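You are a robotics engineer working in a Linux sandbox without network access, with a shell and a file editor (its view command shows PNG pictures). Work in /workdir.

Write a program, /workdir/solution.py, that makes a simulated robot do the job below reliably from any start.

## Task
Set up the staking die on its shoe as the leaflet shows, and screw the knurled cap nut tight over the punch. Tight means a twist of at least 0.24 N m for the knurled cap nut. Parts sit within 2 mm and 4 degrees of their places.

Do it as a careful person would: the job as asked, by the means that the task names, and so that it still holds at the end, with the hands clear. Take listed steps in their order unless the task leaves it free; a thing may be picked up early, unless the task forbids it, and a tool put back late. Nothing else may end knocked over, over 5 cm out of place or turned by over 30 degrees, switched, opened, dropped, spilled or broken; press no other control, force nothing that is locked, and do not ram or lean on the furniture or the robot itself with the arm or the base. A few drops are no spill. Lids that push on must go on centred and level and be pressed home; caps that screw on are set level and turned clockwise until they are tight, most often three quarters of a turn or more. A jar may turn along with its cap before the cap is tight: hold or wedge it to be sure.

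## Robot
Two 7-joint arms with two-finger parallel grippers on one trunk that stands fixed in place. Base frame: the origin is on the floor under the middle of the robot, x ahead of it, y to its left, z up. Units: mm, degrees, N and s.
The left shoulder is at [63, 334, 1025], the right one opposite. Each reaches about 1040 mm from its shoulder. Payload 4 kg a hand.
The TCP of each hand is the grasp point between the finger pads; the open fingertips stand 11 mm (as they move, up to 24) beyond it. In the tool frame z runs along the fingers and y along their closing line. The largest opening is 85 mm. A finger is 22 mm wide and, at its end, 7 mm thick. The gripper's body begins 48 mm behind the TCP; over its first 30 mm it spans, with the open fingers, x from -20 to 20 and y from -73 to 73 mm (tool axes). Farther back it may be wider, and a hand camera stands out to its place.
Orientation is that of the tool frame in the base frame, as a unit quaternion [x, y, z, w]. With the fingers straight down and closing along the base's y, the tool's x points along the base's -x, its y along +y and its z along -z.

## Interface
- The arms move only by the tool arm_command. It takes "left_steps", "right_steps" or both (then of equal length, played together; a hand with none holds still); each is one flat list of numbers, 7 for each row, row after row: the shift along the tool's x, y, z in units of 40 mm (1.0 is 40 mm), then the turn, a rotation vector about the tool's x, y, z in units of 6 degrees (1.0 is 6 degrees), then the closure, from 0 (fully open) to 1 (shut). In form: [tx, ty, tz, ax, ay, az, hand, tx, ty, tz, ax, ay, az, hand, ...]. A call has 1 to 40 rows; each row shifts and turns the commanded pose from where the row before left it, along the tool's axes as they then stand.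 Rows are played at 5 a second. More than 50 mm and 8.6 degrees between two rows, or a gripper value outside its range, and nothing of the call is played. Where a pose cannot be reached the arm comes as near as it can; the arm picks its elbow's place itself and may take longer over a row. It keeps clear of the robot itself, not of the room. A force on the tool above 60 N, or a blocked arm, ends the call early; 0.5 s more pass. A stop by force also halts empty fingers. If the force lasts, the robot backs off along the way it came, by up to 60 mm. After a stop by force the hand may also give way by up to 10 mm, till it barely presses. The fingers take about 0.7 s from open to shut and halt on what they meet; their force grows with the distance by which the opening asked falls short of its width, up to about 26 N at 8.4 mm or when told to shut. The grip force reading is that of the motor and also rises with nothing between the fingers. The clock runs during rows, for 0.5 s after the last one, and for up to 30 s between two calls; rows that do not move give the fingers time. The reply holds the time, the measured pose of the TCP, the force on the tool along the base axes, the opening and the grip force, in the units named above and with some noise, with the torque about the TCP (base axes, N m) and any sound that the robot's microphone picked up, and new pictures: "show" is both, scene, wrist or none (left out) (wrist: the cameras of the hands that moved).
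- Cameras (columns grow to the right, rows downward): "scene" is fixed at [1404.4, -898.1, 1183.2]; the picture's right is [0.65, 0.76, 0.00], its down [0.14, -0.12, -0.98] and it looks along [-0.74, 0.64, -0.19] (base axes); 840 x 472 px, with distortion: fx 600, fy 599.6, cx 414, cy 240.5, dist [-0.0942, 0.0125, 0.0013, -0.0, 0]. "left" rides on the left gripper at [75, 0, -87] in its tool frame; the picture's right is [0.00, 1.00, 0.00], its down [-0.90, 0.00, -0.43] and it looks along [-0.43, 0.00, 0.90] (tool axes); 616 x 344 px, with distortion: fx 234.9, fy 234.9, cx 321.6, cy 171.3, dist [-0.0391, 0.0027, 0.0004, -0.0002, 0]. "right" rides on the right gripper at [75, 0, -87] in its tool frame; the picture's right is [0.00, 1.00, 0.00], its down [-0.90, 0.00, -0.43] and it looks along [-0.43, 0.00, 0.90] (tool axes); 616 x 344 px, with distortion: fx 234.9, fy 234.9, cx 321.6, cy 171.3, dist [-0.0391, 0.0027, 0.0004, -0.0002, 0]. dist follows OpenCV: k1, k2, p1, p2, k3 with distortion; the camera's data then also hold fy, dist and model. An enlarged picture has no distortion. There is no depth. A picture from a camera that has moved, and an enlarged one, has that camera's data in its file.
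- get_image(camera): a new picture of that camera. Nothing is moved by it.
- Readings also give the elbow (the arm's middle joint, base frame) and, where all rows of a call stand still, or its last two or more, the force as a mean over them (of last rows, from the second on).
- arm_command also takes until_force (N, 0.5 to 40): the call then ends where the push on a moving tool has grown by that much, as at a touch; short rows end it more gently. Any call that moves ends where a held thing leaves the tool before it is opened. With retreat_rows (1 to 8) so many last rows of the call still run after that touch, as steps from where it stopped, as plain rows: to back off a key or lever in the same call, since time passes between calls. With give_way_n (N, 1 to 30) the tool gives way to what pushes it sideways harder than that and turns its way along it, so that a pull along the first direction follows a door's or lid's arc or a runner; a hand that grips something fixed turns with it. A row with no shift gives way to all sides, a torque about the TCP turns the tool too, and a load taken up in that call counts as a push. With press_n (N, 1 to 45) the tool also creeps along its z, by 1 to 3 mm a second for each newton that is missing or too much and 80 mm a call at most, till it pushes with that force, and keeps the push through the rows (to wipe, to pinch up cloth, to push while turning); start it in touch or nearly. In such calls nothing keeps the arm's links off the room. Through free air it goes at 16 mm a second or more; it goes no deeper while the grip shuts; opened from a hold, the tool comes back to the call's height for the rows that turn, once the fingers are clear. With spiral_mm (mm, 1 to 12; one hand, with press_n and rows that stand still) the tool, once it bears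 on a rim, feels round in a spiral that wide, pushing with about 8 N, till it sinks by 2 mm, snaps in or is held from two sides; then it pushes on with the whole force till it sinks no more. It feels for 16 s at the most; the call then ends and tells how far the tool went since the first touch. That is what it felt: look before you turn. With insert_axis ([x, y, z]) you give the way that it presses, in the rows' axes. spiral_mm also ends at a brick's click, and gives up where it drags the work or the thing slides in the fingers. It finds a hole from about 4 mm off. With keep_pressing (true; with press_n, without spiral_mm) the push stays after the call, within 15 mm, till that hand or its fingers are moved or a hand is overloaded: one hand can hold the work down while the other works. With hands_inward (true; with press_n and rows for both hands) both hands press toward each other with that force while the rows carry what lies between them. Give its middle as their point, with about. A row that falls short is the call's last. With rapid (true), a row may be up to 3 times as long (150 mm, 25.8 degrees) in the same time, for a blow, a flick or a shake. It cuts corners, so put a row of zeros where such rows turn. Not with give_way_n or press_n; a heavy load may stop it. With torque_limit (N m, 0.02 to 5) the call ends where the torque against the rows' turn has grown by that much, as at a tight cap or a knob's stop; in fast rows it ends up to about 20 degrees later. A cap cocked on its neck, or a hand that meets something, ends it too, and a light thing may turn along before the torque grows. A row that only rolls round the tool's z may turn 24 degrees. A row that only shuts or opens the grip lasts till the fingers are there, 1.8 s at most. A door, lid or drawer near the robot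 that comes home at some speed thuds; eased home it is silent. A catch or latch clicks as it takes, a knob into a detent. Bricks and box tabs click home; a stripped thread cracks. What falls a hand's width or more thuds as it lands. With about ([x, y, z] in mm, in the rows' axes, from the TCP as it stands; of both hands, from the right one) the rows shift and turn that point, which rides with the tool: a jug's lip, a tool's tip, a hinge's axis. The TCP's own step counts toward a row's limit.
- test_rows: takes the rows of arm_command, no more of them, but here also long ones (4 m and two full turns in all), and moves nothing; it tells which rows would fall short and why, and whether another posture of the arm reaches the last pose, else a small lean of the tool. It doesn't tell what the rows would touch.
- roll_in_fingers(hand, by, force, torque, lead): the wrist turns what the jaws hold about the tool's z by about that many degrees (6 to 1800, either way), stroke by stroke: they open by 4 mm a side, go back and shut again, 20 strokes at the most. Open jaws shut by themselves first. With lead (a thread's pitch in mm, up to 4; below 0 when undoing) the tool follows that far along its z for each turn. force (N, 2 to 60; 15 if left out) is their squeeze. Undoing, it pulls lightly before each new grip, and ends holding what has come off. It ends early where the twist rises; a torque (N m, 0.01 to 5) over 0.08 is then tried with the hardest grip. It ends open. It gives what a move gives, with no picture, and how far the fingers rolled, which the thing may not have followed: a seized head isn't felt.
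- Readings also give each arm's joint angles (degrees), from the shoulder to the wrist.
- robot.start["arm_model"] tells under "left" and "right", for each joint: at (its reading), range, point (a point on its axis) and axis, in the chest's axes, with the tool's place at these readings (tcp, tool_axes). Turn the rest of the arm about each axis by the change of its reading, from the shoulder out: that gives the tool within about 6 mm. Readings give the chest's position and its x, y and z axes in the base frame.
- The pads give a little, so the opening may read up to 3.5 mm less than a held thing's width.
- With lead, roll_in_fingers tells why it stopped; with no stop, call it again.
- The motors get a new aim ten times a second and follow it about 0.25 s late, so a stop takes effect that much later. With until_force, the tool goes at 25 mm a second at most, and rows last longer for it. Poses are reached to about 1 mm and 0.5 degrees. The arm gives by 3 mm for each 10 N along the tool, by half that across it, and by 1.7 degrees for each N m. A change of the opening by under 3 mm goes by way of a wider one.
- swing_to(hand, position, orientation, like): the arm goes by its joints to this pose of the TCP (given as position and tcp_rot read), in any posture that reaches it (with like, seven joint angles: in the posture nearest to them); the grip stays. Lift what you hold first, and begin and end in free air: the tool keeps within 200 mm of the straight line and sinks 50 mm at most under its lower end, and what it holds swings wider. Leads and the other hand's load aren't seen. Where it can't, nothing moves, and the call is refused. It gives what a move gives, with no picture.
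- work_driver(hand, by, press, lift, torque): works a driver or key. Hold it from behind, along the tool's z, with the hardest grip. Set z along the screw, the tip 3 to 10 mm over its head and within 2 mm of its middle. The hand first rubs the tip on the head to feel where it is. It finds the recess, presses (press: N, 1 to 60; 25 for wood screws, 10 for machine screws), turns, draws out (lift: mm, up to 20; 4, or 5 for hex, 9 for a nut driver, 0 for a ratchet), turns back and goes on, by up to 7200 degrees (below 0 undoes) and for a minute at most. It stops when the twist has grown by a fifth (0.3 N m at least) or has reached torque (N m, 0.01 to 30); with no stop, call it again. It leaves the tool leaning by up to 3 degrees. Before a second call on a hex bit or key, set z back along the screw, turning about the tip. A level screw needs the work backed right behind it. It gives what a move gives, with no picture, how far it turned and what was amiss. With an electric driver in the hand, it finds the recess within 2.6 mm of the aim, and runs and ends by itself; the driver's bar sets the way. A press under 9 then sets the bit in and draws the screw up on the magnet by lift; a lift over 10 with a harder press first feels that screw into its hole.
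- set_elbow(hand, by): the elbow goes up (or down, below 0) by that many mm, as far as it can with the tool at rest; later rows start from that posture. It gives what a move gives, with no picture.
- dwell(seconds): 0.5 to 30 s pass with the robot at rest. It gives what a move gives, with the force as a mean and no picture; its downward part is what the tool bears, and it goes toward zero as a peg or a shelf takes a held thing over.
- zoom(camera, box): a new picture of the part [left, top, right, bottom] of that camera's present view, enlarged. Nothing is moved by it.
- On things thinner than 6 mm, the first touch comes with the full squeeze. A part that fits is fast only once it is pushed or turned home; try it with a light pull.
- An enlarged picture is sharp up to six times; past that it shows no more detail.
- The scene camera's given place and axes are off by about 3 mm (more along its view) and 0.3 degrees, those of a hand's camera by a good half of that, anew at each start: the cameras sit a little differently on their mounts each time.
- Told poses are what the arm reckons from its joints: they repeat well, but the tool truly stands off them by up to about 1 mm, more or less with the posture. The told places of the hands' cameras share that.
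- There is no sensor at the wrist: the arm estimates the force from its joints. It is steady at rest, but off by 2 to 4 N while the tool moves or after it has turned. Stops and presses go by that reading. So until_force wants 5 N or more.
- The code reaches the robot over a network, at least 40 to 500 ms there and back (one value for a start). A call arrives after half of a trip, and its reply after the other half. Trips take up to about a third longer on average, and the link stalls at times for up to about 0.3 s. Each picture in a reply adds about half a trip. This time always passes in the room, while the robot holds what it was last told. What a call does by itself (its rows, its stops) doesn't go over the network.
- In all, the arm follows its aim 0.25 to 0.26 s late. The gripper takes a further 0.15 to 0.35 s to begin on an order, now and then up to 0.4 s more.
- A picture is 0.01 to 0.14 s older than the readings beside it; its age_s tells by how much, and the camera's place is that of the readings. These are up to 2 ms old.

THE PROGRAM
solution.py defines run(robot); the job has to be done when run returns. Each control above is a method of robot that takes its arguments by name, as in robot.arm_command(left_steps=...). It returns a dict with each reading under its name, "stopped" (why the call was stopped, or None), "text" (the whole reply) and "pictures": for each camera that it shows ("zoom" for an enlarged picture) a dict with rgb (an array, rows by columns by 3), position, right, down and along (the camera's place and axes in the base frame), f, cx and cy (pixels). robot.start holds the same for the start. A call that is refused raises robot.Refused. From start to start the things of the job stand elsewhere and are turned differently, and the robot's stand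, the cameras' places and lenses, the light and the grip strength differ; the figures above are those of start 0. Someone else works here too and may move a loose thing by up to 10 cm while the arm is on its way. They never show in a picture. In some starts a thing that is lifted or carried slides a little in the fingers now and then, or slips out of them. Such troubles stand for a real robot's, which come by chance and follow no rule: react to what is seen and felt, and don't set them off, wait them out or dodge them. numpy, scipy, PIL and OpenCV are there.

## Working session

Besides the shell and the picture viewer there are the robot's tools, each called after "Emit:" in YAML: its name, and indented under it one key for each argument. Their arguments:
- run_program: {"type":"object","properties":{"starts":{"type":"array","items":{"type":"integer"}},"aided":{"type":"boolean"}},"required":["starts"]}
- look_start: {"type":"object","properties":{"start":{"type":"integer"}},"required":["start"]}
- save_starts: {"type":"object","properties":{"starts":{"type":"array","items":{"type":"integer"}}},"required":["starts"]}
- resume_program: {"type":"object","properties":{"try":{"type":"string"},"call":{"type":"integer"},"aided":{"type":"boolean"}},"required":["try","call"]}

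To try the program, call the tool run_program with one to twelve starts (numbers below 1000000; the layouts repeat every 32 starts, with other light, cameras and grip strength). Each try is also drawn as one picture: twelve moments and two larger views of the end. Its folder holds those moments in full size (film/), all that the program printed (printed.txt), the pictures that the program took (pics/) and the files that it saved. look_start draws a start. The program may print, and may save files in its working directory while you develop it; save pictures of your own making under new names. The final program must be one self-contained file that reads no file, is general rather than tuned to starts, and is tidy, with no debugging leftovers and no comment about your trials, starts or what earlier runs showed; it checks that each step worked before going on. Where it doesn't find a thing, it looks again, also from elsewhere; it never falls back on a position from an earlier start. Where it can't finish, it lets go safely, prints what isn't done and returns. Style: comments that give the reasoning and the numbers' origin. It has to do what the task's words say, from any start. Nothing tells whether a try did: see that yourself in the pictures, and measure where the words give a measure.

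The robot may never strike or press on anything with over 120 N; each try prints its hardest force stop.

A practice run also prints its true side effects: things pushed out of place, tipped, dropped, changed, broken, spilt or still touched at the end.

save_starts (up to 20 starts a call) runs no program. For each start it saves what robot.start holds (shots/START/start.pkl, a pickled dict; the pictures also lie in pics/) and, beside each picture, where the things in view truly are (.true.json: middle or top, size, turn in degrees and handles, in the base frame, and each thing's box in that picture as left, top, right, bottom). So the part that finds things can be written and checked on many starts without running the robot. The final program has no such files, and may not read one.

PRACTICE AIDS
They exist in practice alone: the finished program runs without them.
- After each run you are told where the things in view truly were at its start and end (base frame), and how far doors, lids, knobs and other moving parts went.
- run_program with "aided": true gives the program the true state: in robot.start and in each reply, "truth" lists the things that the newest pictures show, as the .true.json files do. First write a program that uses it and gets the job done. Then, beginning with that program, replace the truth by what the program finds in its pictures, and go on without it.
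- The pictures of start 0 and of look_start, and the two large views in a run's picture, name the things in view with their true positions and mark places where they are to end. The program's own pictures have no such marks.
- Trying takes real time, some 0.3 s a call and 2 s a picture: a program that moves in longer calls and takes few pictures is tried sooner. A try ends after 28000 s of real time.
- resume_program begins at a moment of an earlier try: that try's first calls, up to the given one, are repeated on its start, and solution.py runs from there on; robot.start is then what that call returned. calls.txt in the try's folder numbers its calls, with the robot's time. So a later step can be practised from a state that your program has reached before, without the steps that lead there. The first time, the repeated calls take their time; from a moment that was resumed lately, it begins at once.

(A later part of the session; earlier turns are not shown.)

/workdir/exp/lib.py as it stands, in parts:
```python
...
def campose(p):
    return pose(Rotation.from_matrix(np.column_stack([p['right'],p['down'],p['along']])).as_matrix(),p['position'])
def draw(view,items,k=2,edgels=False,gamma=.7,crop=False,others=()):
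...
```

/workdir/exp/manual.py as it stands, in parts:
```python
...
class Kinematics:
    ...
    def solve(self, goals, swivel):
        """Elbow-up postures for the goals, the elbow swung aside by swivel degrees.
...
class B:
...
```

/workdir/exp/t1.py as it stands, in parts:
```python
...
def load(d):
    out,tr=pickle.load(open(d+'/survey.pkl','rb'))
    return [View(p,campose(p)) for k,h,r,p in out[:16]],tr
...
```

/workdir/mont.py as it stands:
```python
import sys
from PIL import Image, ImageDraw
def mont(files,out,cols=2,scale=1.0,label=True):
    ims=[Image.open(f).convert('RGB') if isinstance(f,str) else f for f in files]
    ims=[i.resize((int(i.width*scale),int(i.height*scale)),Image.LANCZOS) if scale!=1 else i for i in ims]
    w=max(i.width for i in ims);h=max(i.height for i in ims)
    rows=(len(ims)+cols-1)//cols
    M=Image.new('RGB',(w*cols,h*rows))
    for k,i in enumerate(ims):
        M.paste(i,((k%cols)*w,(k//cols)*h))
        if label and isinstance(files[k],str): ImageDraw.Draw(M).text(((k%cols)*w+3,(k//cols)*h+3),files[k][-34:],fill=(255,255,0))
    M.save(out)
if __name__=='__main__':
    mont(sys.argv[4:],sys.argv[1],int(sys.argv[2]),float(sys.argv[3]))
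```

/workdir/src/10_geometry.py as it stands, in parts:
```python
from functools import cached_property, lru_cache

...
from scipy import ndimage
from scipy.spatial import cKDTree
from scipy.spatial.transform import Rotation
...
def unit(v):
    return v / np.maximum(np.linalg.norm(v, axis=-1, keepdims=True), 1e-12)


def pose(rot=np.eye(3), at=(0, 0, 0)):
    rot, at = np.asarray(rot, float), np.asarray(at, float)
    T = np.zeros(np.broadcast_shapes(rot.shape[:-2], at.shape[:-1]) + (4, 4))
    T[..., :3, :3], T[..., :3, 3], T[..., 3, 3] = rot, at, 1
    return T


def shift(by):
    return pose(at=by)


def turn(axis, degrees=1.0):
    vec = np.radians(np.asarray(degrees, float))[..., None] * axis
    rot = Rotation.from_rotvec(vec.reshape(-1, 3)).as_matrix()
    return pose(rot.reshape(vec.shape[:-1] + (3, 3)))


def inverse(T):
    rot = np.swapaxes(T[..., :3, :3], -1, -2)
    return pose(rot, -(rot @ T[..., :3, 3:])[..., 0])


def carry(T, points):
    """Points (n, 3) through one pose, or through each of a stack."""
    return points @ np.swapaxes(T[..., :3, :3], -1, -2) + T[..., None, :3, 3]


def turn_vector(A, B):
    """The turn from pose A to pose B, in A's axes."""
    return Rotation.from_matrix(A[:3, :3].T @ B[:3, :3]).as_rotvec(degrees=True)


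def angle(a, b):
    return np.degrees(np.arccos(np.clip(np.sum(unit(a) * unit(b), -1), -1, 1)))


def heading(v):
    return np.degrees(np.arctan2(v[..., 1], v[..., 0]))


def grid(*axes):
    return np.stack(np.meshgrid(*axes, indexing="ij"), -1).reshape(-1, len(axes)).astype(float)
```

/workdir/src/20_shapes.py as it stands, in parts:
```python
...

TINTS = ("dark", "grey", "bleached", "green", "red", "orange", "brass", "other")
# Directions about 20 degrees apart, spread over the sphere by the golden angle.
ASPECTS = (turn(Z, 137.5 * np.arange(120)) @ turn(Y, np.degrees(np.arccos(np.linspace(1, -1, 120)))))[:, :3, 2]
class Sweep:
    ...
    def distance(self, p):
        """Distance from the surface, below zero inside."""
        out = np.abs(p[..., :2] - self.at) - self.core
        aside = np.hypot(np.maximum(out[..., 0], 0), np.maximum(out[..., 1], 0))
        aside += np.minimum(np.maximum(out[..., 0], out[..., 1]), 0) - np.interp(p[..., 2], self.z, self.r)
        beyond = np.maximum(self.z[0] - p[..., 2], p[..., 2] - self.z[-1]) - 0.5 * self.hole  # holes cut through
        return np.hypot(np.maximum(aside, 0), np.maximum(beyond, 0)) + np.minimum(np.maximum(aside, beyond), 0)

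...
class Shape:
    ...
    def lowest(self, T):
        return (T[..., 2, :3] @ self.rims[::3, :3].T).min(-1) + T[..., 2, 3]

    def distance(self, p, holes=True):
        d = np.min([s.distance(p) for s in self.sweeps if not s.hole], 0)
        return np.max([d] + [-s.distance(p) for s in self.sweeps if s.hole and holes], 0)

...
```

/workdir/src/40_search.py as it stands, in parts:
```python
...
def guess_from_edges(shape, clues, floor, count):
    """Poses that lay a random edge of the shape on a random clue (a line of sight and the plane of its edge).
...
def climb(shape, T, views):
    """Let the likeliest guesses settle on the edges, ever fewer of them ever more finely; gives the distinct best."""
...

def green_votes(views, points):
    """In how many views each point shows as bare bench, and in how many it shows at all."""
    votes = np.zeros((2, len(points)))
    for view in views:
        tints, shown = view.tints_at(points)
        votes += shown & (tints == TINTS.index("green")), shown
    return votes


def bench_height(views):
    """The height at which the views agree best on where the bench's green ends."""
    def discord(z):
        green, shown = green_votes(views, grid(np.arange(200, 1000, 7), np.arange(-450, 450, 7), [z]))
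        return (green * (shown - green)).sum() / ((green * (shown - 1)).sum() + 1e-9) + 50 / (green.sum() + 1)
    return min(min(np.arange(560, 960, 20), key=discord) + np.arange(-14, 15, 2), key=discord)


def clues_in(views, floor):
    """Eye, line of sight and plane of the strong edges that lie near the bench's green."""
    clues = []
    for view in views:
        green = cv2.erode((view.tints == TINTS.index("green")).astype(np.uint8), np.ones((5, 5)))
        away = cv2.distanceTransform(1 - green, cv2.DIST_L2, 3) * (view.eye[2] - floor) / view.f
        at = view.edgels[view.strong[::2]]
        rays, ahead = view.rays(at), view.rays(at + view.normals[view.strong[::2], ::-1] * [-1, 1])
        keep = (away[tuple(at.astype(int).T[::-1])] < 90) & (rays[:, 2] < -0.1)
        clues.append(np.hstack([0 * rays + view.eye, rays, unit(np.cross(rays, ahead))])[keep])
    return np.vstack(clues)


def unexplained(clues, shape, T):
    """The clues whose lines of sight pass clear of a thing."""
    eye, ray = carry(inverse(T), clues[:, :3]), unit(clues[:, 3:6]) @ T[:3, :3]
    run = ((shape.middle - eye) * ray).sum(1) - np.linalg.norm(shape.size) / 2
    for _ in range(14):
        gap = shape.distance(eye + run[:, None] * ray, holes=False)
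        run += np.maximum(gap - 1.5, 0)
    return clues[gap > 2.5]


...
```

```bash
cd /workdir && cat > src/30_pictures.py <<'EOF'
# ---------------------------------------------------------------------------
# Pictures, and fitting a shape's edges to theirs
# ---------------------------------------------------------------------------

def told_pose(picture):
    axes = np.column_stack([picture["right"], picture["down"], picture["along"]])
    return pose(Rotation.from_matrix(axes).as_matrix(), picture["position"])


class Mount:
    """How a camera truly sits, seen from its told pose."""

    def __init__(self):
        self.error = np.eye(4)


class View:
    """An enlarged (so undistorted) picture: its edges to a fraction of a pixel, and its classes of colour."""

    def __init__(self, picture, mount, covers=np.zeros((0, 4))):
        self.rgb, self.f = picture["rgb"], picture["f"]
        self.centre = np.array([picture["cx"], picture["cy"]])
        self.size = np.array(self.rgb.shape[1::-1])
        self.told, self.mount = told_pose(picture), mount
        self.covers = covers  # the fingers, as balls
        smooth = cv2.GaussianBlur(self.rgb.astype(np.float32), (0, 0), 0.9)
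        self.find_edges(smooth)
        self.class_colours(smooth)

    def find_edges(self, smooth):
        gy, gx = np.gradient(smooth, axis=(0, 1))
        xx, xy, yy = (gx * gx).sum(2), (gx * gy).sum(2), (gy * gy).sum(2)
        slope = np.sqrt((xx + yy + np.hypot(xx - yy, 2 * xy)) / 2)
        grain = max(np.quantile(slope, 0.35), 0.3)  # most of any picture is flat
        v, u = np.nonzero(slope > 2.7 * grain)
        way = np.arctan2(2 * xy[v, u], xx[v, u] - yy[v, u]) / 2
        normal, here = np.column_stack([np.cos(way), np.sin(way)]), slope[v, u]
        back, on = (ndimage.map_coordinates(slope, [v + s * normal[:, 1], u + s * normal[:, 0]], order=1, cval=1e9)
                    for s in (-1, 1))
        crest = (here > back) & (here >= on)
        offset = (on - back)[crest] / (4 * here - 2 * back - 2 * on)[crest]
        self.normals = normal[crest]
        self.edgels = np.column_stack([u, v])[crest] + offset[:, None] * self.normals
        self.strengths = 1 - 2.2 * grain / here[crest]
        self.strong = np.flatnonzero(self.strengths > 0.55)

    def class_colours(self, smooth):
        """The bench's hue lies near 147 degrees, the collars' near 3, the nest's near 18 and the brass's near 45."""
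        hue, saturation, value = cv2.split(cv2.cvtColor(smooth, cv2.COLOR_RGB2HSV))
        hue, vivid = (hue + 20) % 360 - 20, saturation * value / (value + 15)  # noise tints the darkest pixels
        classes = {"green": (hue > 95) & (hue < 180) & (vivid > 0.14), "red": (hue < 12) & (vivid > 0.3),
                   "orange": (hue < 32) & (vivid > 0.3), "brass": (hue <= 95) & (vivid > 0.27),
                   "other": vivid > 0.35, "bleached": value > 240, "grey": value > 90}
        self.tints = np.select(list(classes.values()), [TINTS.index(name) for name in classes]).astype(np.uint8)

    @cached_property
    def gaps(self):
        """For eight directions, every pixel's distance (in quarter pixels) from a strong edge that runs that way."""
        blank = np.ones((8, *self.size[::-1]), np.uint8)
        u, v = np.round(self.edgels[self.strong]).astype(int).T
        way = np.floor(heading(self.normals[self.strong]) / 22.5).astype(int) + 4
        blank[way % 8, v, u] = blank[(way + 1) % 8, v, u] = 0
        return np.array([np.minimum(4 * cv2.distanceTransform(b, cv2.DIST_L2, 3), 255) for b in blank], np.uint8)

    @property
    def camera(self):
        return self.told @ self.mount.error

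    @property
    def eye(self):
        return self.camera[:3, 3]

    def project(self, points):
        local = (points - self.eye) @ self.camera[:3, :3]
        return self.centre + self.f * local[..., :2] / np.maximum(local[..., 2:], 1)

    def rays(self, pixels):
        flat = (pixels - self.centre) / self.f
        return np.concatenate([flat, np.ones_like(flat[..., :1])], -1) @ self.camera[:3, :3].T

    def inside(self, pixels):
        return np.all((pixels > 2) & (pixels < self.size - 3), -1)

    def tints_at(self, points):
        """The class of colour in which each point shows, and whether it is in the picture at all."""
        pixels = self.project(points)
        index = np.clip(pixels + 0.5, 0, self.size - 1).astype(int)
        return self.tints[index[..., 1], index[..., 0]], self.inside(pixels)

    def frames(self, centres, radius):
        """Which balls of this radius reach into the picture."""
        depth = (centres - self.eye) @ self.camera[:3, 2]
        beyond = (np.abs(self.project(centres) - self.size / 2) - self.size / 2).max(-1)
        return (depth > 30) & (beyond * depth < radius * self.f)

    def sees(self, points, others=()):
        """Which points are in the picture, hidden neither by the fingers nor by the other things."""
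        balls = self.covers[:, :3] - self.eye
        along = unit(points - self.eye) @ balls.T
        touched = (along ** 2 > (balls ** 2).sum(1) - self.covers[:, 3] ** 2) & (along > 0)
        covered = (touched & (along < np.linalg.norm(points - self.eye, axis=1)[:, None])).any(1)
        seen = self.inside(self.project(points)) & ~covered
        for thing in others:
            seen[seen] = ~thing.hides(points[seen], self.eye)
        return seen

    def edges_of(self, shape, T, others=()):
        edges = shape.edges(carry(inverse(T), self.eye[None])[0])
        return edges[self.sees(carry(T, edges[:, :3]), others)]

    def likeness(self, shape, T, blur):
        """For many poses at once: how much of the shape's sketch lies within `blur` mm of an edge, and in view."""
        centres = shape.centre(T)
        sketch = shape.sketch(((self.eye - centres)[:, None] @ T[:, :3, :3])[:, 0])
        local = (inverse(self.camera) @ T).astype(np.float32)
        (x, y, z), (dx, dy, dz) = (np.moveaxis(local[:, :3, :3] @ np.swapaxes(part, 1, 2), 1, 0)
                                   for part in (sketch[..., :3], sketch[..., 3:]))
        z = np.maximum(z + local[:, 2, 3:], 1)
        x, y = (x + local[:, 0, 3:]) / z, (y + local[:, 1, 3:]) / z
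        way = (np.arctan2(dy - y * dz, dx - x * dz) * (8 / np.pi) + 8.5).astype(int) % 8
        u, v = ((a * self.f + float(c + 0.5)).astype(int) for a, c in zip((x, y), self.centre))
        inside = (u > 2) & (v > 2) & (u < self.size[0] - 3) & (v < self.size[1] - 3)
        gap = self.gaps[way, v * inside, u * inside] / (4 * np.maximum(float(blur * self.f) / z, 1.2))
        tints, shown = self.tints_at(carry(T, shape.filling))
        colour = ((shape.tints[tints] * shown).sum(1) + 0.5) / (shown.sum(1) + 1)
        return (np.maximum(1 - gap ** 2 / 4, 0) ** 2 * inside).mean(1) * colour, inside.mean(1)

    def match(self, edges, T, step, reach):
        """Pair each edgel within reach (mm) with the nearest model edge that runs its way.

        Metal shows only some of its edges at a time. Going from the picture to
        the model, the missing ones pull at nothing. Gives, for each pair, the
        model point, the gap in mm, the direction in space that closes it, and
        the mm of edge that the pair stands for.
        """
        points = carry(T, edges[:, :3])
        pixels = self.project(points)
        along = unit(self.project(points + 0.1 * edges[:, 3:6] @ T[:3, :3].T) - pixels)
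        across = along[:, ::-1] * [-1, 1]
        scale = self.f / np.maximum((points - self.eye) @ self.camera[:3, 2], 1)
        far = np.median(scale) * (reach + step)
        near = np.flatnonzero(np.all((self.edgels > pixels.min(0) - far) & (self.edgels < pixels.max(0) + far), 1))
        tree = cKDTree(pixels)
        near = near[tree.query(self.edgels[near], distance_upper_bound=1.5 * far)[1] < len(pixels)]
        _, index = tree.query(self.edgels[near], 6)
        gap = (self.edgels[near, None] - pixels[index]) / scale[index, None]
        off, slid = (gap * across[index]).sum(2), np.abs((gap * along[index]).sum(2))
        askew = np.abs((self.normals[near, None] * along[index]).sum(2))
        cost = np.where((askew < 0.42) & (slid < 0.75 * step + 0.3 * reach), np.abs(off) + 0.2 * slid, np.inf)
        good = np.flatnonzero(cost.min(1) < reach + 0.1 * step)
        best = cost[good].argmin(1)
        index, off, askew = index[good, best], off[good, best], askew[good, best]
        n = across[index]
        way = np.column_stack([n, -(n * (pixels[index] - self.centre)).sum(1) / self.f]) @ self.camera[:3, :3].T
        weight = self.strengths[near[good]] * (1 - (askew / 0.45) ** 2) / scale[index]
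        return index, off, way, weight

    def bears_out(self, shape, T, edges, others):
        """For each of these edges of the shape, from 0 to 1: how well it shows, on a thing of the right colour."""
        blur = max(0.3, np.linalg.norm(shape.centre(T) - self.eye) / self.f)
        index, off, _, weight = self.match(edges, T, shape.step, 2.5 * blur)
        borne = np.bincount(index, weight * np.exp(-0.5 * (off / blur) ** 2), len(edges)) / (0.7 * shape.step)
        filling = carry(T, shape.filling)
        colour = np.append(shape.tints[self.tints_at(filling)[0]][self.sees(filling, others)], 0.8).mean()
        return colour * np.minimum(ndimage.uniform_filter1d(borne, 3), 1)


# share: of the shape's edges, how much shows. merit: mm of edge explained, less a little for each one missing.
Sighting = namedtuple("Sighting", "pose share merit")


def fit(shape, T, views, others=(), within=2.0, slack=0.3, leeway=(20,) * 6, axes=np.eye(3), mounts=()):
    """Refine a pose that is right to about `within` mm, and with it the given camera mounts.

    `leeway` is how far the pose may be off: in degrees about and in mm along
    the given axes. Each view gets a shift of its own: `slack` mm across it,
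    and along it as much as makes the shape look 0.4 mm larger or smaller, so
    that depth comes from where the views cross.
    """
    def weights(frame, spreads):
        return frame @ np.diag(np.asarray(spreads, float) ** -2) @ frame.T

    ranges = [np.linalg.norm(shape.centre(T) - view.eye) for view in views]
    # A hand's camera is told to about 1.7 mm and 0.17 degrees.
    prior = block_diag(weights(axes, leeway[:3]), weights(axes, leeway[3:]),
                       *[weights(pointing(shape.centre(T) - view.eye)[:3, :3],
                                 (slack, slack, slack + 0.4 * far / shape.size.max()))
                         for view, far in zip(views, ranges)],
                       *[weights(np.eye(6), [0.17] * 3 + [1.7] * 3) for _ in mounts])
    total, first_mount = np.zeros(len(prior)), 6 + 3 * len(views)
    shifts = total[6:first_mount].reshape(-1, 3)
    for level, width in enumerate(np.geomspace(within, 0.12, 6)):
        if level in (0, 3):
            edges = [view.edges_of(shape, T, others) for view in views]
            useful = [i for i in range(len(views)) if len(edges[i]) >= 12]
        for _ in range(3):
            middle = shape.centre(T)
            H, g = prior.copy(), -prior @ total
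            for i in useful:
                view, own = views[i], np.r_[0:6, 6 + 3 * i:9 + 3 * i]
                blur = max(width, 0.7 * ranges[i] / view.f)
                index, off, way, weight = view.match(edges[i], shift(shifts[i]) @ T, shape.step, 2.5 * blur)
                points = carry(T, edges[i][index, :3])
                J = np.hstack([np.radians(np.cross(points - middle, way)), way, way])
                if view.mount in mounts:
                    own = np.r_[own, first_mount + 6 * mounts.index(view.mount) + np.arange(6)]
                    back = -view.camera[:3, :3]
                    J = np.hstack([J, np.radians(np.cross(points - view.eye, way)) @ back, way @ back])
                weight = weight * np.exp(-0.5 * (off / blur) ** 2) / (0.1 + 4 * blur ** 2)
                H[np.ix_(own, own)] += J.T @ (J * weight[:, None])
                g[own] += J.T @ (weight * off)
            step = np.linalg.solve(H, g)
            total += step
            T = shift(middle + step[3:6]) @ turn(step[:3]) @ shift(-middle) @ T
            for mount, by in zip(mounts, step[first_mount:].reshape(-1, 6)):
                mount.error = mount.error @ shift(by[3:]) @ turn(by[:3])
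    borne = np.concatenate([[]] + [views[i].bears_out(shape, shift(shifts[i]) @ T, edges[i], others) for i in useful])
    return Sighting(T, borne.sum() / (len(borne) + 0.15 * len(shape.rims)), shape.step * (borne - 0.15).sum())


EOF
python3 - <<'EOF'
s=open('/workdir/src/10_geometry.py').read()
s=s.replace("from functools","from collections import namedtuple\nfrom functools").replace("from scipy.spatial import","from scipy.linalg import block_diag\nfrom scipy.spatial import")
s=s.replace('''def grid(*axes):''','''def pointing(way, start=Z):
    """The least turn that takes one direction to another."""
    return turn(unit(np.cross(start, way) + 1e-9 * X), angle(start, way))


def between(A, B, mm=40.0, degrees=8.0):
    """Even steps on the straight way from pose A, ending with B; by default as long as a row may be."""
    way, twist = B[:3, 3] - A[:3, 3], turn_vector(A, B)
    count = int(max(np.linalg.norm(way) / mm, np.linalg.norm(twist) / degrees)) + 1
    share = np.arange(1, count + 1) / count
    return shift(share[:, None] * way) @ A @ turn(twist, share)


def grid(*axes):''')
open('/workdir/src/10_geometry.py','w').write(s)
s=open('/workdir/src/20_shapes.py').read()
s+='''class Thing:
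    """A shape, and where it was seen last."""

    def __init__(self, shape, T):
        self.shape, self.pose = shape, T

    @property
    def centre(self):
        return self.shape.centre(self.pose)

    def hides(self, points, eye):
        local = carry(inverse(self.pose), np.vstack([points, eye]))
        return self.shape.hides(local[:-1], local[-1])


'''
open('/workdir/src/20_shapes.py','w').write(s)
EOF
cat > src/22_hand.py <<'EOF'
def fingertip(width):
    """How far the fingertips stand beyond the TCP: they swing on links of 57.5 mm, from 11 mm when open."""
    return np.sqrt(57.5 ** 2 - (width / 2 - 5.5) ** 2) - 33


def finger_balls(width, tip):
    """Both fingers as balls (x, y, z, radius) in the tool frame: the pads first, then their links."""
    half = width / 2
    one = np.vstack([grid([-7.5, -2.5, 2.5, 7.5], [half + 3.75], tip - np.array([4, 9, 15, 21, 27, 33]), [4.3]),
                     grid([0], [half + 7.5], [tip - 24, tip - 32], [7]),
                     grid([-12, 0, 12], [half + 9], [tip - 46], [10]),
                     grid([-6, 6], [half + 24], [tip - 51], [12]),
                     grid([-11, 11], [half / 2 + 10], [tip / 2 - 62], [11]),
                     grid([-6, 6], [half / 2 + 42], [tip / 2 - 66], [14]),
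                     grid([0], [57], [1.6 * tip - 103], [17])])
    return np.stack([one, one * [1, -1, 1, 1]], 1).reshape(-1, 4)


PAD_BALLS = 52
# The gripper's body, the wrist, the camera, the box behind it and the plug opposite, each with a few mm to spare.
BODY_BALLS = np.vstack([grid([-20, 0, 20], [-26, 0, 26], [-85], [21]), grid([0], [0], [-112, -137], [46]),
                        grid([0], [0], [-168, -200, -235, -270], [52]),
                        grid([83], [-8, 8], [-104], [26]), grid([55], [0], [-115], [20]),
                        grid([66], [-32, 0, 32], [-152], [24]), grid([-42], [0], [-100, -118], [22])])


EOF
cat > exp/g1.py <<'EOF'
exec(open('/workdir/exp/lib.py').read())
out,tr=pickle.load(open('runs/016_start325/survey.pkl','rb'))
ims=[]
st=pickle.load(open('shots/15/start.pkl','rb'));st2=pickle.load(open('shots/21/start.pkl','rb'))
for r,p in [(out[15][2],out[16][3]),(st,st['pictures']['scene']),(st2,st2['pictures']['scene'])]:
    p=dict(p)
    if 'dist' in p:p['rgb']=cv2.undistort(p['rgb'],np.array([[p['f'],0,p['cx']],[0,p['fy'],p['cy']],[0,0,1]]),np.array(p['dist']))
    v=View(p,Mount());T=pose(Rotation.from_quat(r['right_tcp_rot']).as_matrix(),r['right_position'])
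    b=np.vstack([finger_balls(85,11),BODY_BALLS]);P=carry(T,b[:,:3]);k=3
    im=cv2.resize((255*(v.rgb/255.)**.6).astype('uint8'),None,fx=k,fy=k,interpolation=cv2.INTER_CUBIC);m=np.zeros(im.shape[:2],'uint8');px=v.project(P)*k
    for c,rr in zip(px,b[:,3]*v.f*k/((P-v.eye)@v.camera[:3,2])):cv2.circle(m,tuple(c.astype(int)),int(rr),1,-1)
    im[m!=cv2.erode(m,np.ones((3,3)))]=(255,0,255);i=Image.fromarray(im).crop((*(px.min(0)-130),*(px.max(0)+130)));ims.append(i.resize((int(i.width*560/i.height),560)))
Image.fromarray(np.hstack([np.array(i) for i in ims])).save('v/a.png')
EOF
python3 exp/g1.py
```

```text
(no output)
```

View /workdir/v/a.png

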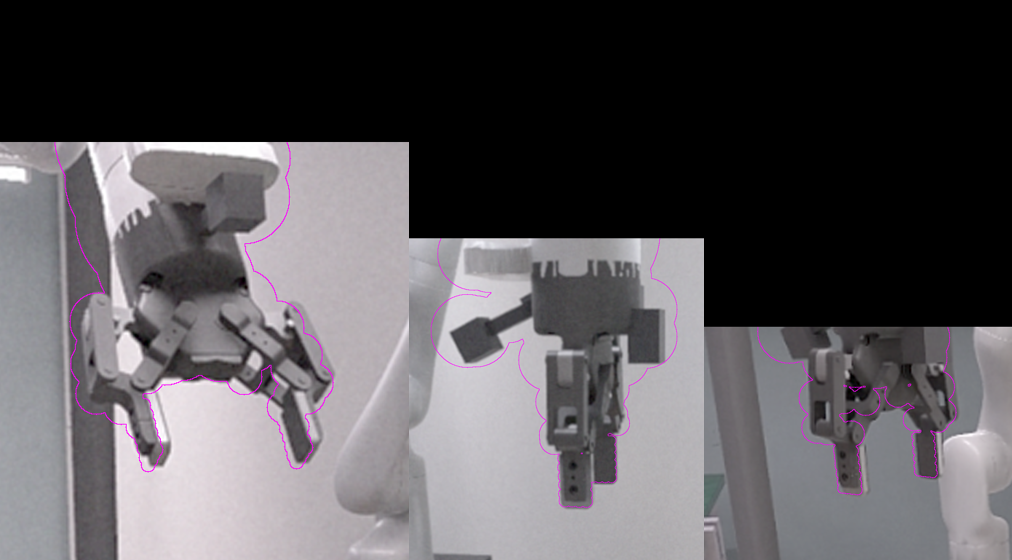

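```bash
cd /workdir && python3 - <<'EOF'
s=open('/workdir/src/20_shapes.py').read()
s=s.replace('''    def hides(self, points, eye):
        local = carry(inverse(self.pose), np.vstack([points, eye]))
        return self.shape.hides(local[:-1], local[-1])
''','''    def hides(self, points, eye):
        back = inverse(self.pose)
        return self.shape.hides(carry(back, points), carry(back, np.atleast_2d(eye)))

    def room(self, balls):
        """How far each ball (x, y, z, radius) is from it; beyond 25 mm only roughly."""
        local = carry(inverse(self.pose), balls[:, :3])
        gap = (np.abs(local - self.shape.middle) - self.shape.size / 2).max(1)
        near = gap - balls[:, 3] < 25
        gap[near] = self.shape.distance(local[near], holes=False)
        return gap - balls[:, 3]
''')
open('/workdir/src/20_shapes.py','w').write(s)
s=open('/workdir/src/10_geometry.py').read()
s=s.replace('''def turn_vector(A, B):''','''def carry_balls(T, balls):
    points = carry(T, balls[:, :3])
    return np.concatenate([points, np.broadcast_to(balls[:, 3:], points[..., :1].shape)], -1)


def as_balls(points, radius=0.0):
    return np.concatenate([points, np.full(points[..., :1].shape, radius)], -1)


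def turn_vector(A, B):''')
open('/workdir/src/10_geometry.py','w').write(s)
s=open('/workdir/src/40_search.py').read()
i=s.index("def green_votes")
s=s[:i]+'''def bench_height(views):
    """The height at which the views agree best on where the bench's green ends."""
    def discord(z):
        points = grid(np.arange(200, 1000, 7), np.arange(-450, 450, 7), [z])
        tints, shown = np.array([view.tints_at(points) for view in views]).transpose(1, 0, 2)
        green, shown = (shown * (tints == GREEN)).sum(0, dtype=float), shown.sum(0, dtype=float)
        return ((green * (shown - green)).sum() + 50) / ((green * (shown - 1)).sum() + 1)
    return min(min(np.arange(560, 960, 20), key=discord) + np.arange(-14, 15, 2), key=discord)


def clues_in(view, floor, things):
    """Eye, line of sight and plane of each strong edge near the bench's green that none of the things explains."""
    green = cv2.erode((view.tints == GREEN).astype(np.uint8), np.ones((5, 5)))
    away = cv2.distanceTransform(1 - green, cv2.DIST_L2, 3) * (view.eye[2] - floor) / view.f
    unclaimed = ((away < 120) | (view.size[0] * (view.eye[2] - floor) / view.f < 300)).astype(np.uint8)
    for thing in things:
        if thing.shape is LEAFLET:  # its drawings would pass for parts
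            outline = cv2.convexHull(view.project(carry(thing.pose, LEAFLET.corners)).astype(np.int32))
            cv2.fillConvexPoly(unclaimed, outline, 0)
        elif view.frames(thing.centre, thing.shape.size.max() / 2):
            reach = (1 + thing.shape.step / 2) * view.f / np.linalg.norm(thing.centre - view.eye)
            for u, v in view.project(carry(thing.pose, view.edges_of(thing.shape, thing.pose)[:, :3])):
                cv2.circle(unclaimed, (round(u), round(v)), round(reach), 0, -1)
    at, normals = view.edgels[view.strong], view.normals[view.strong]
    rays, ahead = view.rays(at), view.rays(at + normals[:, ::-1] * [-1, 1])
    keep = (unclaimed[tuple(at.astype(int).T[::-1])] > 0) & (rays[:, 2] < -0.1)
    return np.hstack([0 * rays + view.eye, rays, unit(np.cross(rays, ahead))])[keep]


'''
open('/workdir/src/40_search.py','w').write(s)
s=open('/workdir/src/20_shapes.py').read()
s=s.replace('''# Directions about''','''GREEN = TINTS.index("green")
# Directions about''')
open('/workdir/src/20_shapes.py','w').write(s)
EOF
cat > src/45_bench.py <<'EOF'
class Bench:
    """What is known of the bench and of all that stands on it."""

    CELL, CORNER, CELLS = 4, np.array([60, -600]), (290, 320)  # a map of all that the hands can reach

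    def __init__(self, level):
        self.level, self.things = level, []
        self.cells = grid(*map(np.arange, self.CELLS)) * self.CELL + self.CORNER
        self.bare, self.strange = np.zeros((2, len(self.cells)), bool)
        self.inland = np.zeros(self.CELLS)  # mm from the bench's edge
        self.clutter = []  # (height, map of distances) of things that have no model
        self.wall = (Y, np.inf)

    def others(self, *skip):
        return [thing for thing in self.things if thing not in skip]

    def read(self, chart, points):
        index = np.clip((points[..., :2] - self.CORNER) / self.CELL + 0.5, 0, np.subtract(self.CELLS, 1)).astype(int)
        return chart[index[..., 0], index[..., 1]]

    def room(self, balls, skip=()):
        """For sets of balls (..., n, 4): how far each set stays from everything, up to 25 mm."""
        flat = balls.reshape(-1, 4)
        points, radii = flat[:, :3], flat[:, 3]
        above = points[:, 2] - self.level
        gap = np.minimum(above, self.wall[1] - points @ self.wall[0])
        for height, distances in self.clutter:
            gap = np.minimum(gap, np.hypot(self.read(distances, points), np.maximum(above - height, 0)))
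        gap -= radii
        for thing in self.others(*skip):
            corners = carry(thing.pose, thing.shape.corners)
            near = np.flatnonzero(points[:, 2] - radii < corners[:, 2].max() + 25)
            gap[near] = np.minimum(gap[near], thing.room(flat[near]))
        return np.minimum(gap.reshape(balls.shape[:-1]).min(-1), 25)

    def chart(self, views):
        """Note where the views show bare bench, and where something that no known thing explains."""
        points = as_balls(self.cells, self.level)
        bare, strange = np.zeros_like(self.bare), np.zeros_like(self.bare)
        for view in views:
            tints, shown = view.tints_at(points)
            bare |= shown & (tints == GREEN)
        self.bare |= ndimage.binary_opening(bare.reshape(self.CELLS), iterations=3).ravel()
        outline = cv2.convexHull(np.argwhere(self.bare.reshape(self.CELLS))[:, ::-1].astype(np.int32))
        top = cv2.fillConvexPoly(np.zeros(self.CELLS, np.uint8), outline, 1)
        self.inland = ndimage.distance_transform_edt(np.pad(top, 1))[1:-1, 1:-1] * self.CELL
        doubtful = (self.inland.ravel() > 15) & ~bare
        for thing in self.things:
            doubtful[doubtful] = thing.room(as_balls(points[doubtful])) > 10
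        for view in views:
            strange[doubtful] |= view.sees(points[doubtful], self.things)
        self.strange = (self.strange & doubtful) | strange
        blobs, _ = ndimage.label(ndimage.binary_opening(self.strange.reshape(self.CELLS), np.ones((4, 4))))
        areas = np.bincount(blobs.ravel())[blobs] * (blobs > 0) * self.CELL ** 2
        # A small thing is taken for as tall as a collar, one larger than a hand for as tall as the leaflet.
        self.clutter = [(height, ndimage.distance_transform_edt(areas <= least) * self.CELL)
                        for least, height in ((0, 42), (12000, 270)) if areas.max() > least]

    def find(self, shape, views, near, radius, skip=(), tries=12000):
        """The best sighting of a shape within a radius of a point, or None. `skip` are things that may have moved."""
        others = self.others(*skip)

        def possible(T, give):
            filling = as_balls(carry(T, shape.filling[:8]))
            good = (np.linalg.norm((shape.centre(T) - near)[:, :2], axis=1) < radius)
            good &= shape.lowest(T) > self.level - 6 - 3 * give
            for thing in others:
                good[good] = thing.room(filling[good].reshape(-1, 4)).reshape(-1, 8).mean(1) > -give
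            return good

        clues = np.vstack([clues_in(view, self.level, others) for view in views])
        way = unit(clues[:, 3:6])
        clues = clues[np.linalg.norm(np.cross(near - clues[:, :3], way), axis=1) < radius + shape.size.max() / 2]
        if len(clues) < 10:
            return None
        guesses = guess_from_edges(shape, clues, self.level, tries)
        guesses = guesses[possible(guesses, 3)]
        if not len(guesses):
            return None
        poses, scores = climb(shape, guesses, views)
        good = possible(poses, 1)
        sightings = []
        for T in poses[good & (scores > 0.7 * scores[good].max(initial=0))][:4]:
            framing = [view for view in views if view.frames(shape.centre(T), shape.size.max() / 3)]
            leeway = (20,) * 6 if shape.loose else (0.05, 0.05, 20, 20, 20, 20)
            sightings.append(fit(shape, T, framing, others, 1 + shape.step / 2, leeway=leeway))
        best = max((sighting.share for sighting in sightings), default=0)
        return max((s for s in sightings if s.share >= 0.75 * best), key=lambda s: s.merit, default=None)


EOF
cat > exp/t1.py <<'EOF'
exec(open('/workdir/exp/lib.py').read())
def load(d):
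    out,tr=pickle.load(open(d+'/survey.pkl','rb'));M={'left':Mount(),'right':Mount()}
    return [View(p,M[h]) for k,h,r,p in out[:16]],tr,list(M.values())
for d in sorted(glob.glob('runs/0*_start3[2-5]?'),key=lambda d:d[-3:])[int(sys.argv[1]):int(sys.argv[2])]:
    t=time.time();views,tr,M=load(d);b=Bench(bench_height(views));near=np.array([600,0,b.level]);line=f'{d[-3:]} z{b.level}'
    for sh in [SHOE,LEAFLET,PEG_RACK,RIB_RACK,PLATE,NEST,COLLAR,COLLAR,BUSH,NUT,PUNCH]:
        s=b.find(sh,views,near,430)
        if sh is SHOE:
            s=fit(sh,s.pose,[v for v in views if v.frames(sh.centre(s.pose),60)],within=3,mounts=M,leeway=(.05,.05,20,20,20,20));near=s.pose[:3,3];b.level=near[2];line+=' %.1f'%b.level
        if s is None:line+=' NONE';continue
        P=s.pose;e=[(np.linalg.norm(np.array(x['centre'])-sh.centre(P)).round(1),abs(x['tilt']-angle(P[:3,2],Z))) for x in tr if x['name']==sh.name]
        line+=' |%s %.2f'%(sh.name.split()[0][:3]+sh.name.split()[-1][0],s.share)+(' %.0f/%.0f'%min(e) if e else '')
        b.things.append(Thing(sh,P))
    t1=time.time();b.chart(views);print(line,'t%.0f %.1f'%(t1-t,time.time()-t1),flush=True)
    im=np.zeros((*b.CELLS,3),'uint8');im[b.inland>0]=60;im[b.bare.reshape(b.CELLS)]=(0,140,0);im[b.strange.reshape(b.CELLS)]=(0,0,255)
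    for h,dd in b.clutter:im[dd==0]=(255,255 if h<100 else 0,0)
    Image.fromarray(im).save(f'v/map{d[-3:]}.png');pickle.dump([(t.shape.name,t.pose) for t in b.things],open(d+'/things.pkl','wb'))
EOF
export OMP_NUM_THREADS=1; python3 exp/t1.py 0 6 > /tmp/a & python3 exp/t1.py 6 12 >/tmp/b; wait; cat /tmp/a /tmp/b; python3 mont.py v/a.png 6 0.8 v/map*.png
```

```text
320 z746 739.4 |shos 0.51 |leal 0.64 26/62 |racp 0.68 |racr 0.47 |punp 0.77 2/0 |orap 0.73 2/0 |redc 0.46 1/0 |redc 0.42 2/1 |brab 0.36 3/6 |knun 0.37 5/7 |blap 0.47 2/0 t15 0.1
321 z750 754.7 |shos 0.23 |leal 0.55 28/62 |racp 0.51 |racr 0.27 |punp 0.24 543/93 |orap 0.65 2/1 |redc 0.28 10/1 |redc 0.32 3/0 |brab 0.22 13/173 |knun 0.19 570/107 |blap 0.20 248/61 t14 0.1
322 z742 739.7 |shos 0.53 |leal 0.65 26/61 |racp 0.75 |racr 0.44 |punp 0.79 2/0 |orap 0.76 2/0 |redc 0.41 2/0 |redc 0.33 2/1 |brab 0.36 2/2 |knun 0.43 2/0 |blap 0.36 2/0 t13 0.1
323 z740 738.4 |shos 0.48 |leal 0.59 26/62 |racp 0.69 |racr 0.64 |punp 0.71 3/1 |orap 0.71 3/0 |redc 0.48 2/1 |redc 0.39 3/1 |brab 0.16 7/19 |knun 0.42 3/1 |blap 0.40 4/0 t13 0.1
324 z754 741.2 |shos 0.52 |leal 0.60 29/62 |racp 0.75 |racr 0.64 |punp 0.80 2/0 |orap 0.74 3/0 |redc 0.42 2/0 |redc 0.44 2/0 |brab 0.28 3/5 |knun 0.46 3/0 |blap 0.38 2/0 t12 0.1
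325 z742 740.9 |shos 0.51 |leal 0.67 27/62 |racp 0.72 |racr 0.62 |punp 0.79 3/0 |orap 0.75 3/0 |redc 0.44 3/1 |redc 0.48 3/0 |brab 0.31 4/5 |knun 0.39 2/7 |blap 0.43 2/3 t12 0.1
326 z738 738.9 |shos 0.51 |leal 0.63 25/62 |racp 0.72 |racr 0.66 |punp 0.76 2/0 |orap 0.65 2/1 |redc 0.51 2/0 |redc 0.39 2/0 |brab 0.32 2/4 |knun 0.39 3/1 |blap 0.39 6/0 t16 0.1
327 z744 739.7 |shos 0.50 |leal 0.59 28/62 |racp 0.72 |racr 0.63 |punp 0.80 1/1 |orap 0.69 2/0 |redc 0.47 1/0 |redc 0.43 1/1 |brab 0.43 1/1 |knun 0.38 1/1 |blap 0.46 1/1 t14 0.1
328 z750 742.5 |shos 0.50 |leal 0.59 24/62 |racp 0.64 |racr 0.54 |punp 0.76 4/0 |orap 0.70 5/0 |redc 0.45 4/1 |redc 0.43 5/0 |brab 0.36 4/3 |knun 0.39 4/1 |blap 0.35 4/0 t16 0.1
329 z746 740.8 |shos 0.50 |leal 0.56 27/62 |racp 0.68 |racr 0.46 |punp 0.76 2/0 |orap 0.77 2/0 |redc 0.49 2/0 |redc 0.42 2/1 |brab 0.24 2/3 |knun 0.49 1/121 |blap 0.38 2/0 t13 0.1
330 z740 737.1 |shos 0.53 |leal 0.60 27/62 |racp 0.64 |racr 0.55 |punp 0.78 4/0 |orap 0.75 4/0 |redc 0.50 5/0 |redc 0.42 4/1 |brab 0.34 4/5 |knun 0.40 4/2 |blap 0.46 5/1 t12 0.1
331 z742 737.3 |shos 0.51 |leal 0.61 24/62 |racp 0.67 |racr 0.56 |punp 0.76 4/1 |orap 0.70 4/1 |redc 0.46 3/0 |redc 0.22 5/9 |brab 0.25 4/5 |knun 0.42 4/0 |blap 0.44 3/1 t15 0.1
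```

View /workdir/v/a.png

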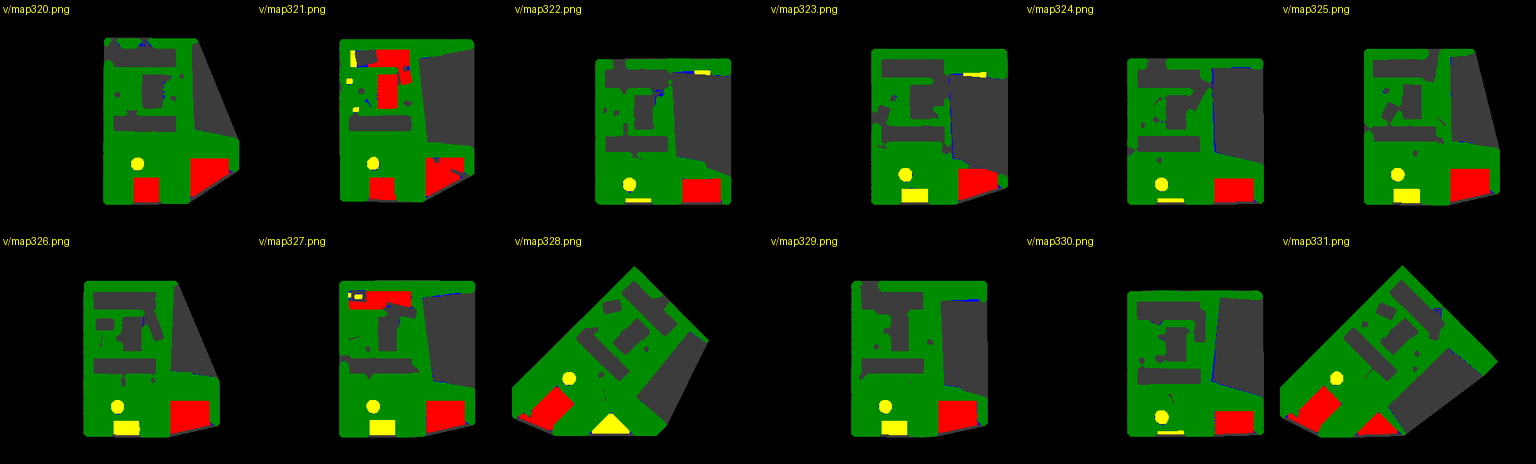

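```bash
cd /workdir && python3 - <<'EOF'
exec(open('/workdir/exp/lib.py').read())
for d in sorted(glob.glob('runs/0*_start3[2-5]?'),key=lambda d:d[-3:]):
    th=pickle.load(open(d+'/things.pkl','rb'));print(d[-3:],*[f"{n[:4]} {T[:3,3].round(0)} {heading(T[:3,0]):.0f} |" for n,T in th[:4]])
EOF
```

```text
320 shoe [514. 156. 739.] 180 | leaf [490. 431. 880.] 2 | rack [674. 121. 739.] -0 | rack [349. 121. 738.] -0 |
321 shoe [430. 335. 755.] -173 | leaf [553. 305. 887.] 6 | rack [569. 273. 744.] 96 | rack [684.  19. 749.] 0 |
322 shoe [617.  55. 740.] -180 | leaf [624. 276. 878.] 3 | rack [777.  20. 739.] 0 | rack [452.  20. 739.] -0 |
323 shoe [567. 156. 738.] 0 | leaf [634. 375. 880.] 3 | rack [727. 121. 738.] 0 | rack [401. 121. 737.] 0 |
324 shoe [616. 156. 741.] -180 | leaf [603. 409. 884.] 2 | rack [776. 121. 741.] 0 | rack [451. 121. 740.] 0 |
325 shoe [567.  57. 741.] -0 | leaf [552. 319. 882.] 1 | rack [727.  22. 741.] 0 | rack [402.  22. 741.] -0 |
326 shoe [567.  56. 739.] 0 | leaf [542. 326. 879.] -2 | rack [727.  21. 739.] 0 | rack [402.  21. 739.] 0 |
327 shoe [566.  55. 740.] 0 | leaf [584. 322. 882.] 8 | rack [726.  20. 740.] 0 | rack [563. 296. 736.] -82 |
328 shoe [583.  -8. 742.] -45 | leaf [762. 205. 882.] -39 | rack [ 671. -146.  742.] -45 | rack [442.  83. 741.] -45 |
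329 shoe [567.  55. 741.] -0 | leaf [607. 336. 881.] 2 | rack [727.  20. 741.] -0 | rack [402.  20. 740.] -0 |
330 shoe [617. 156. 737.] 0 | leaf [602. 423. 880.] -6 | rack [778. 121. 737.] 0 | rack [452. 120. 737.] 0 |
331 shoe [581.  -9. 737.] -45 | leaf [832. 138. 876.] -46 | rack [ 670. -147.  737.] -45 | rack [439.  83. 736.] -45 |
```

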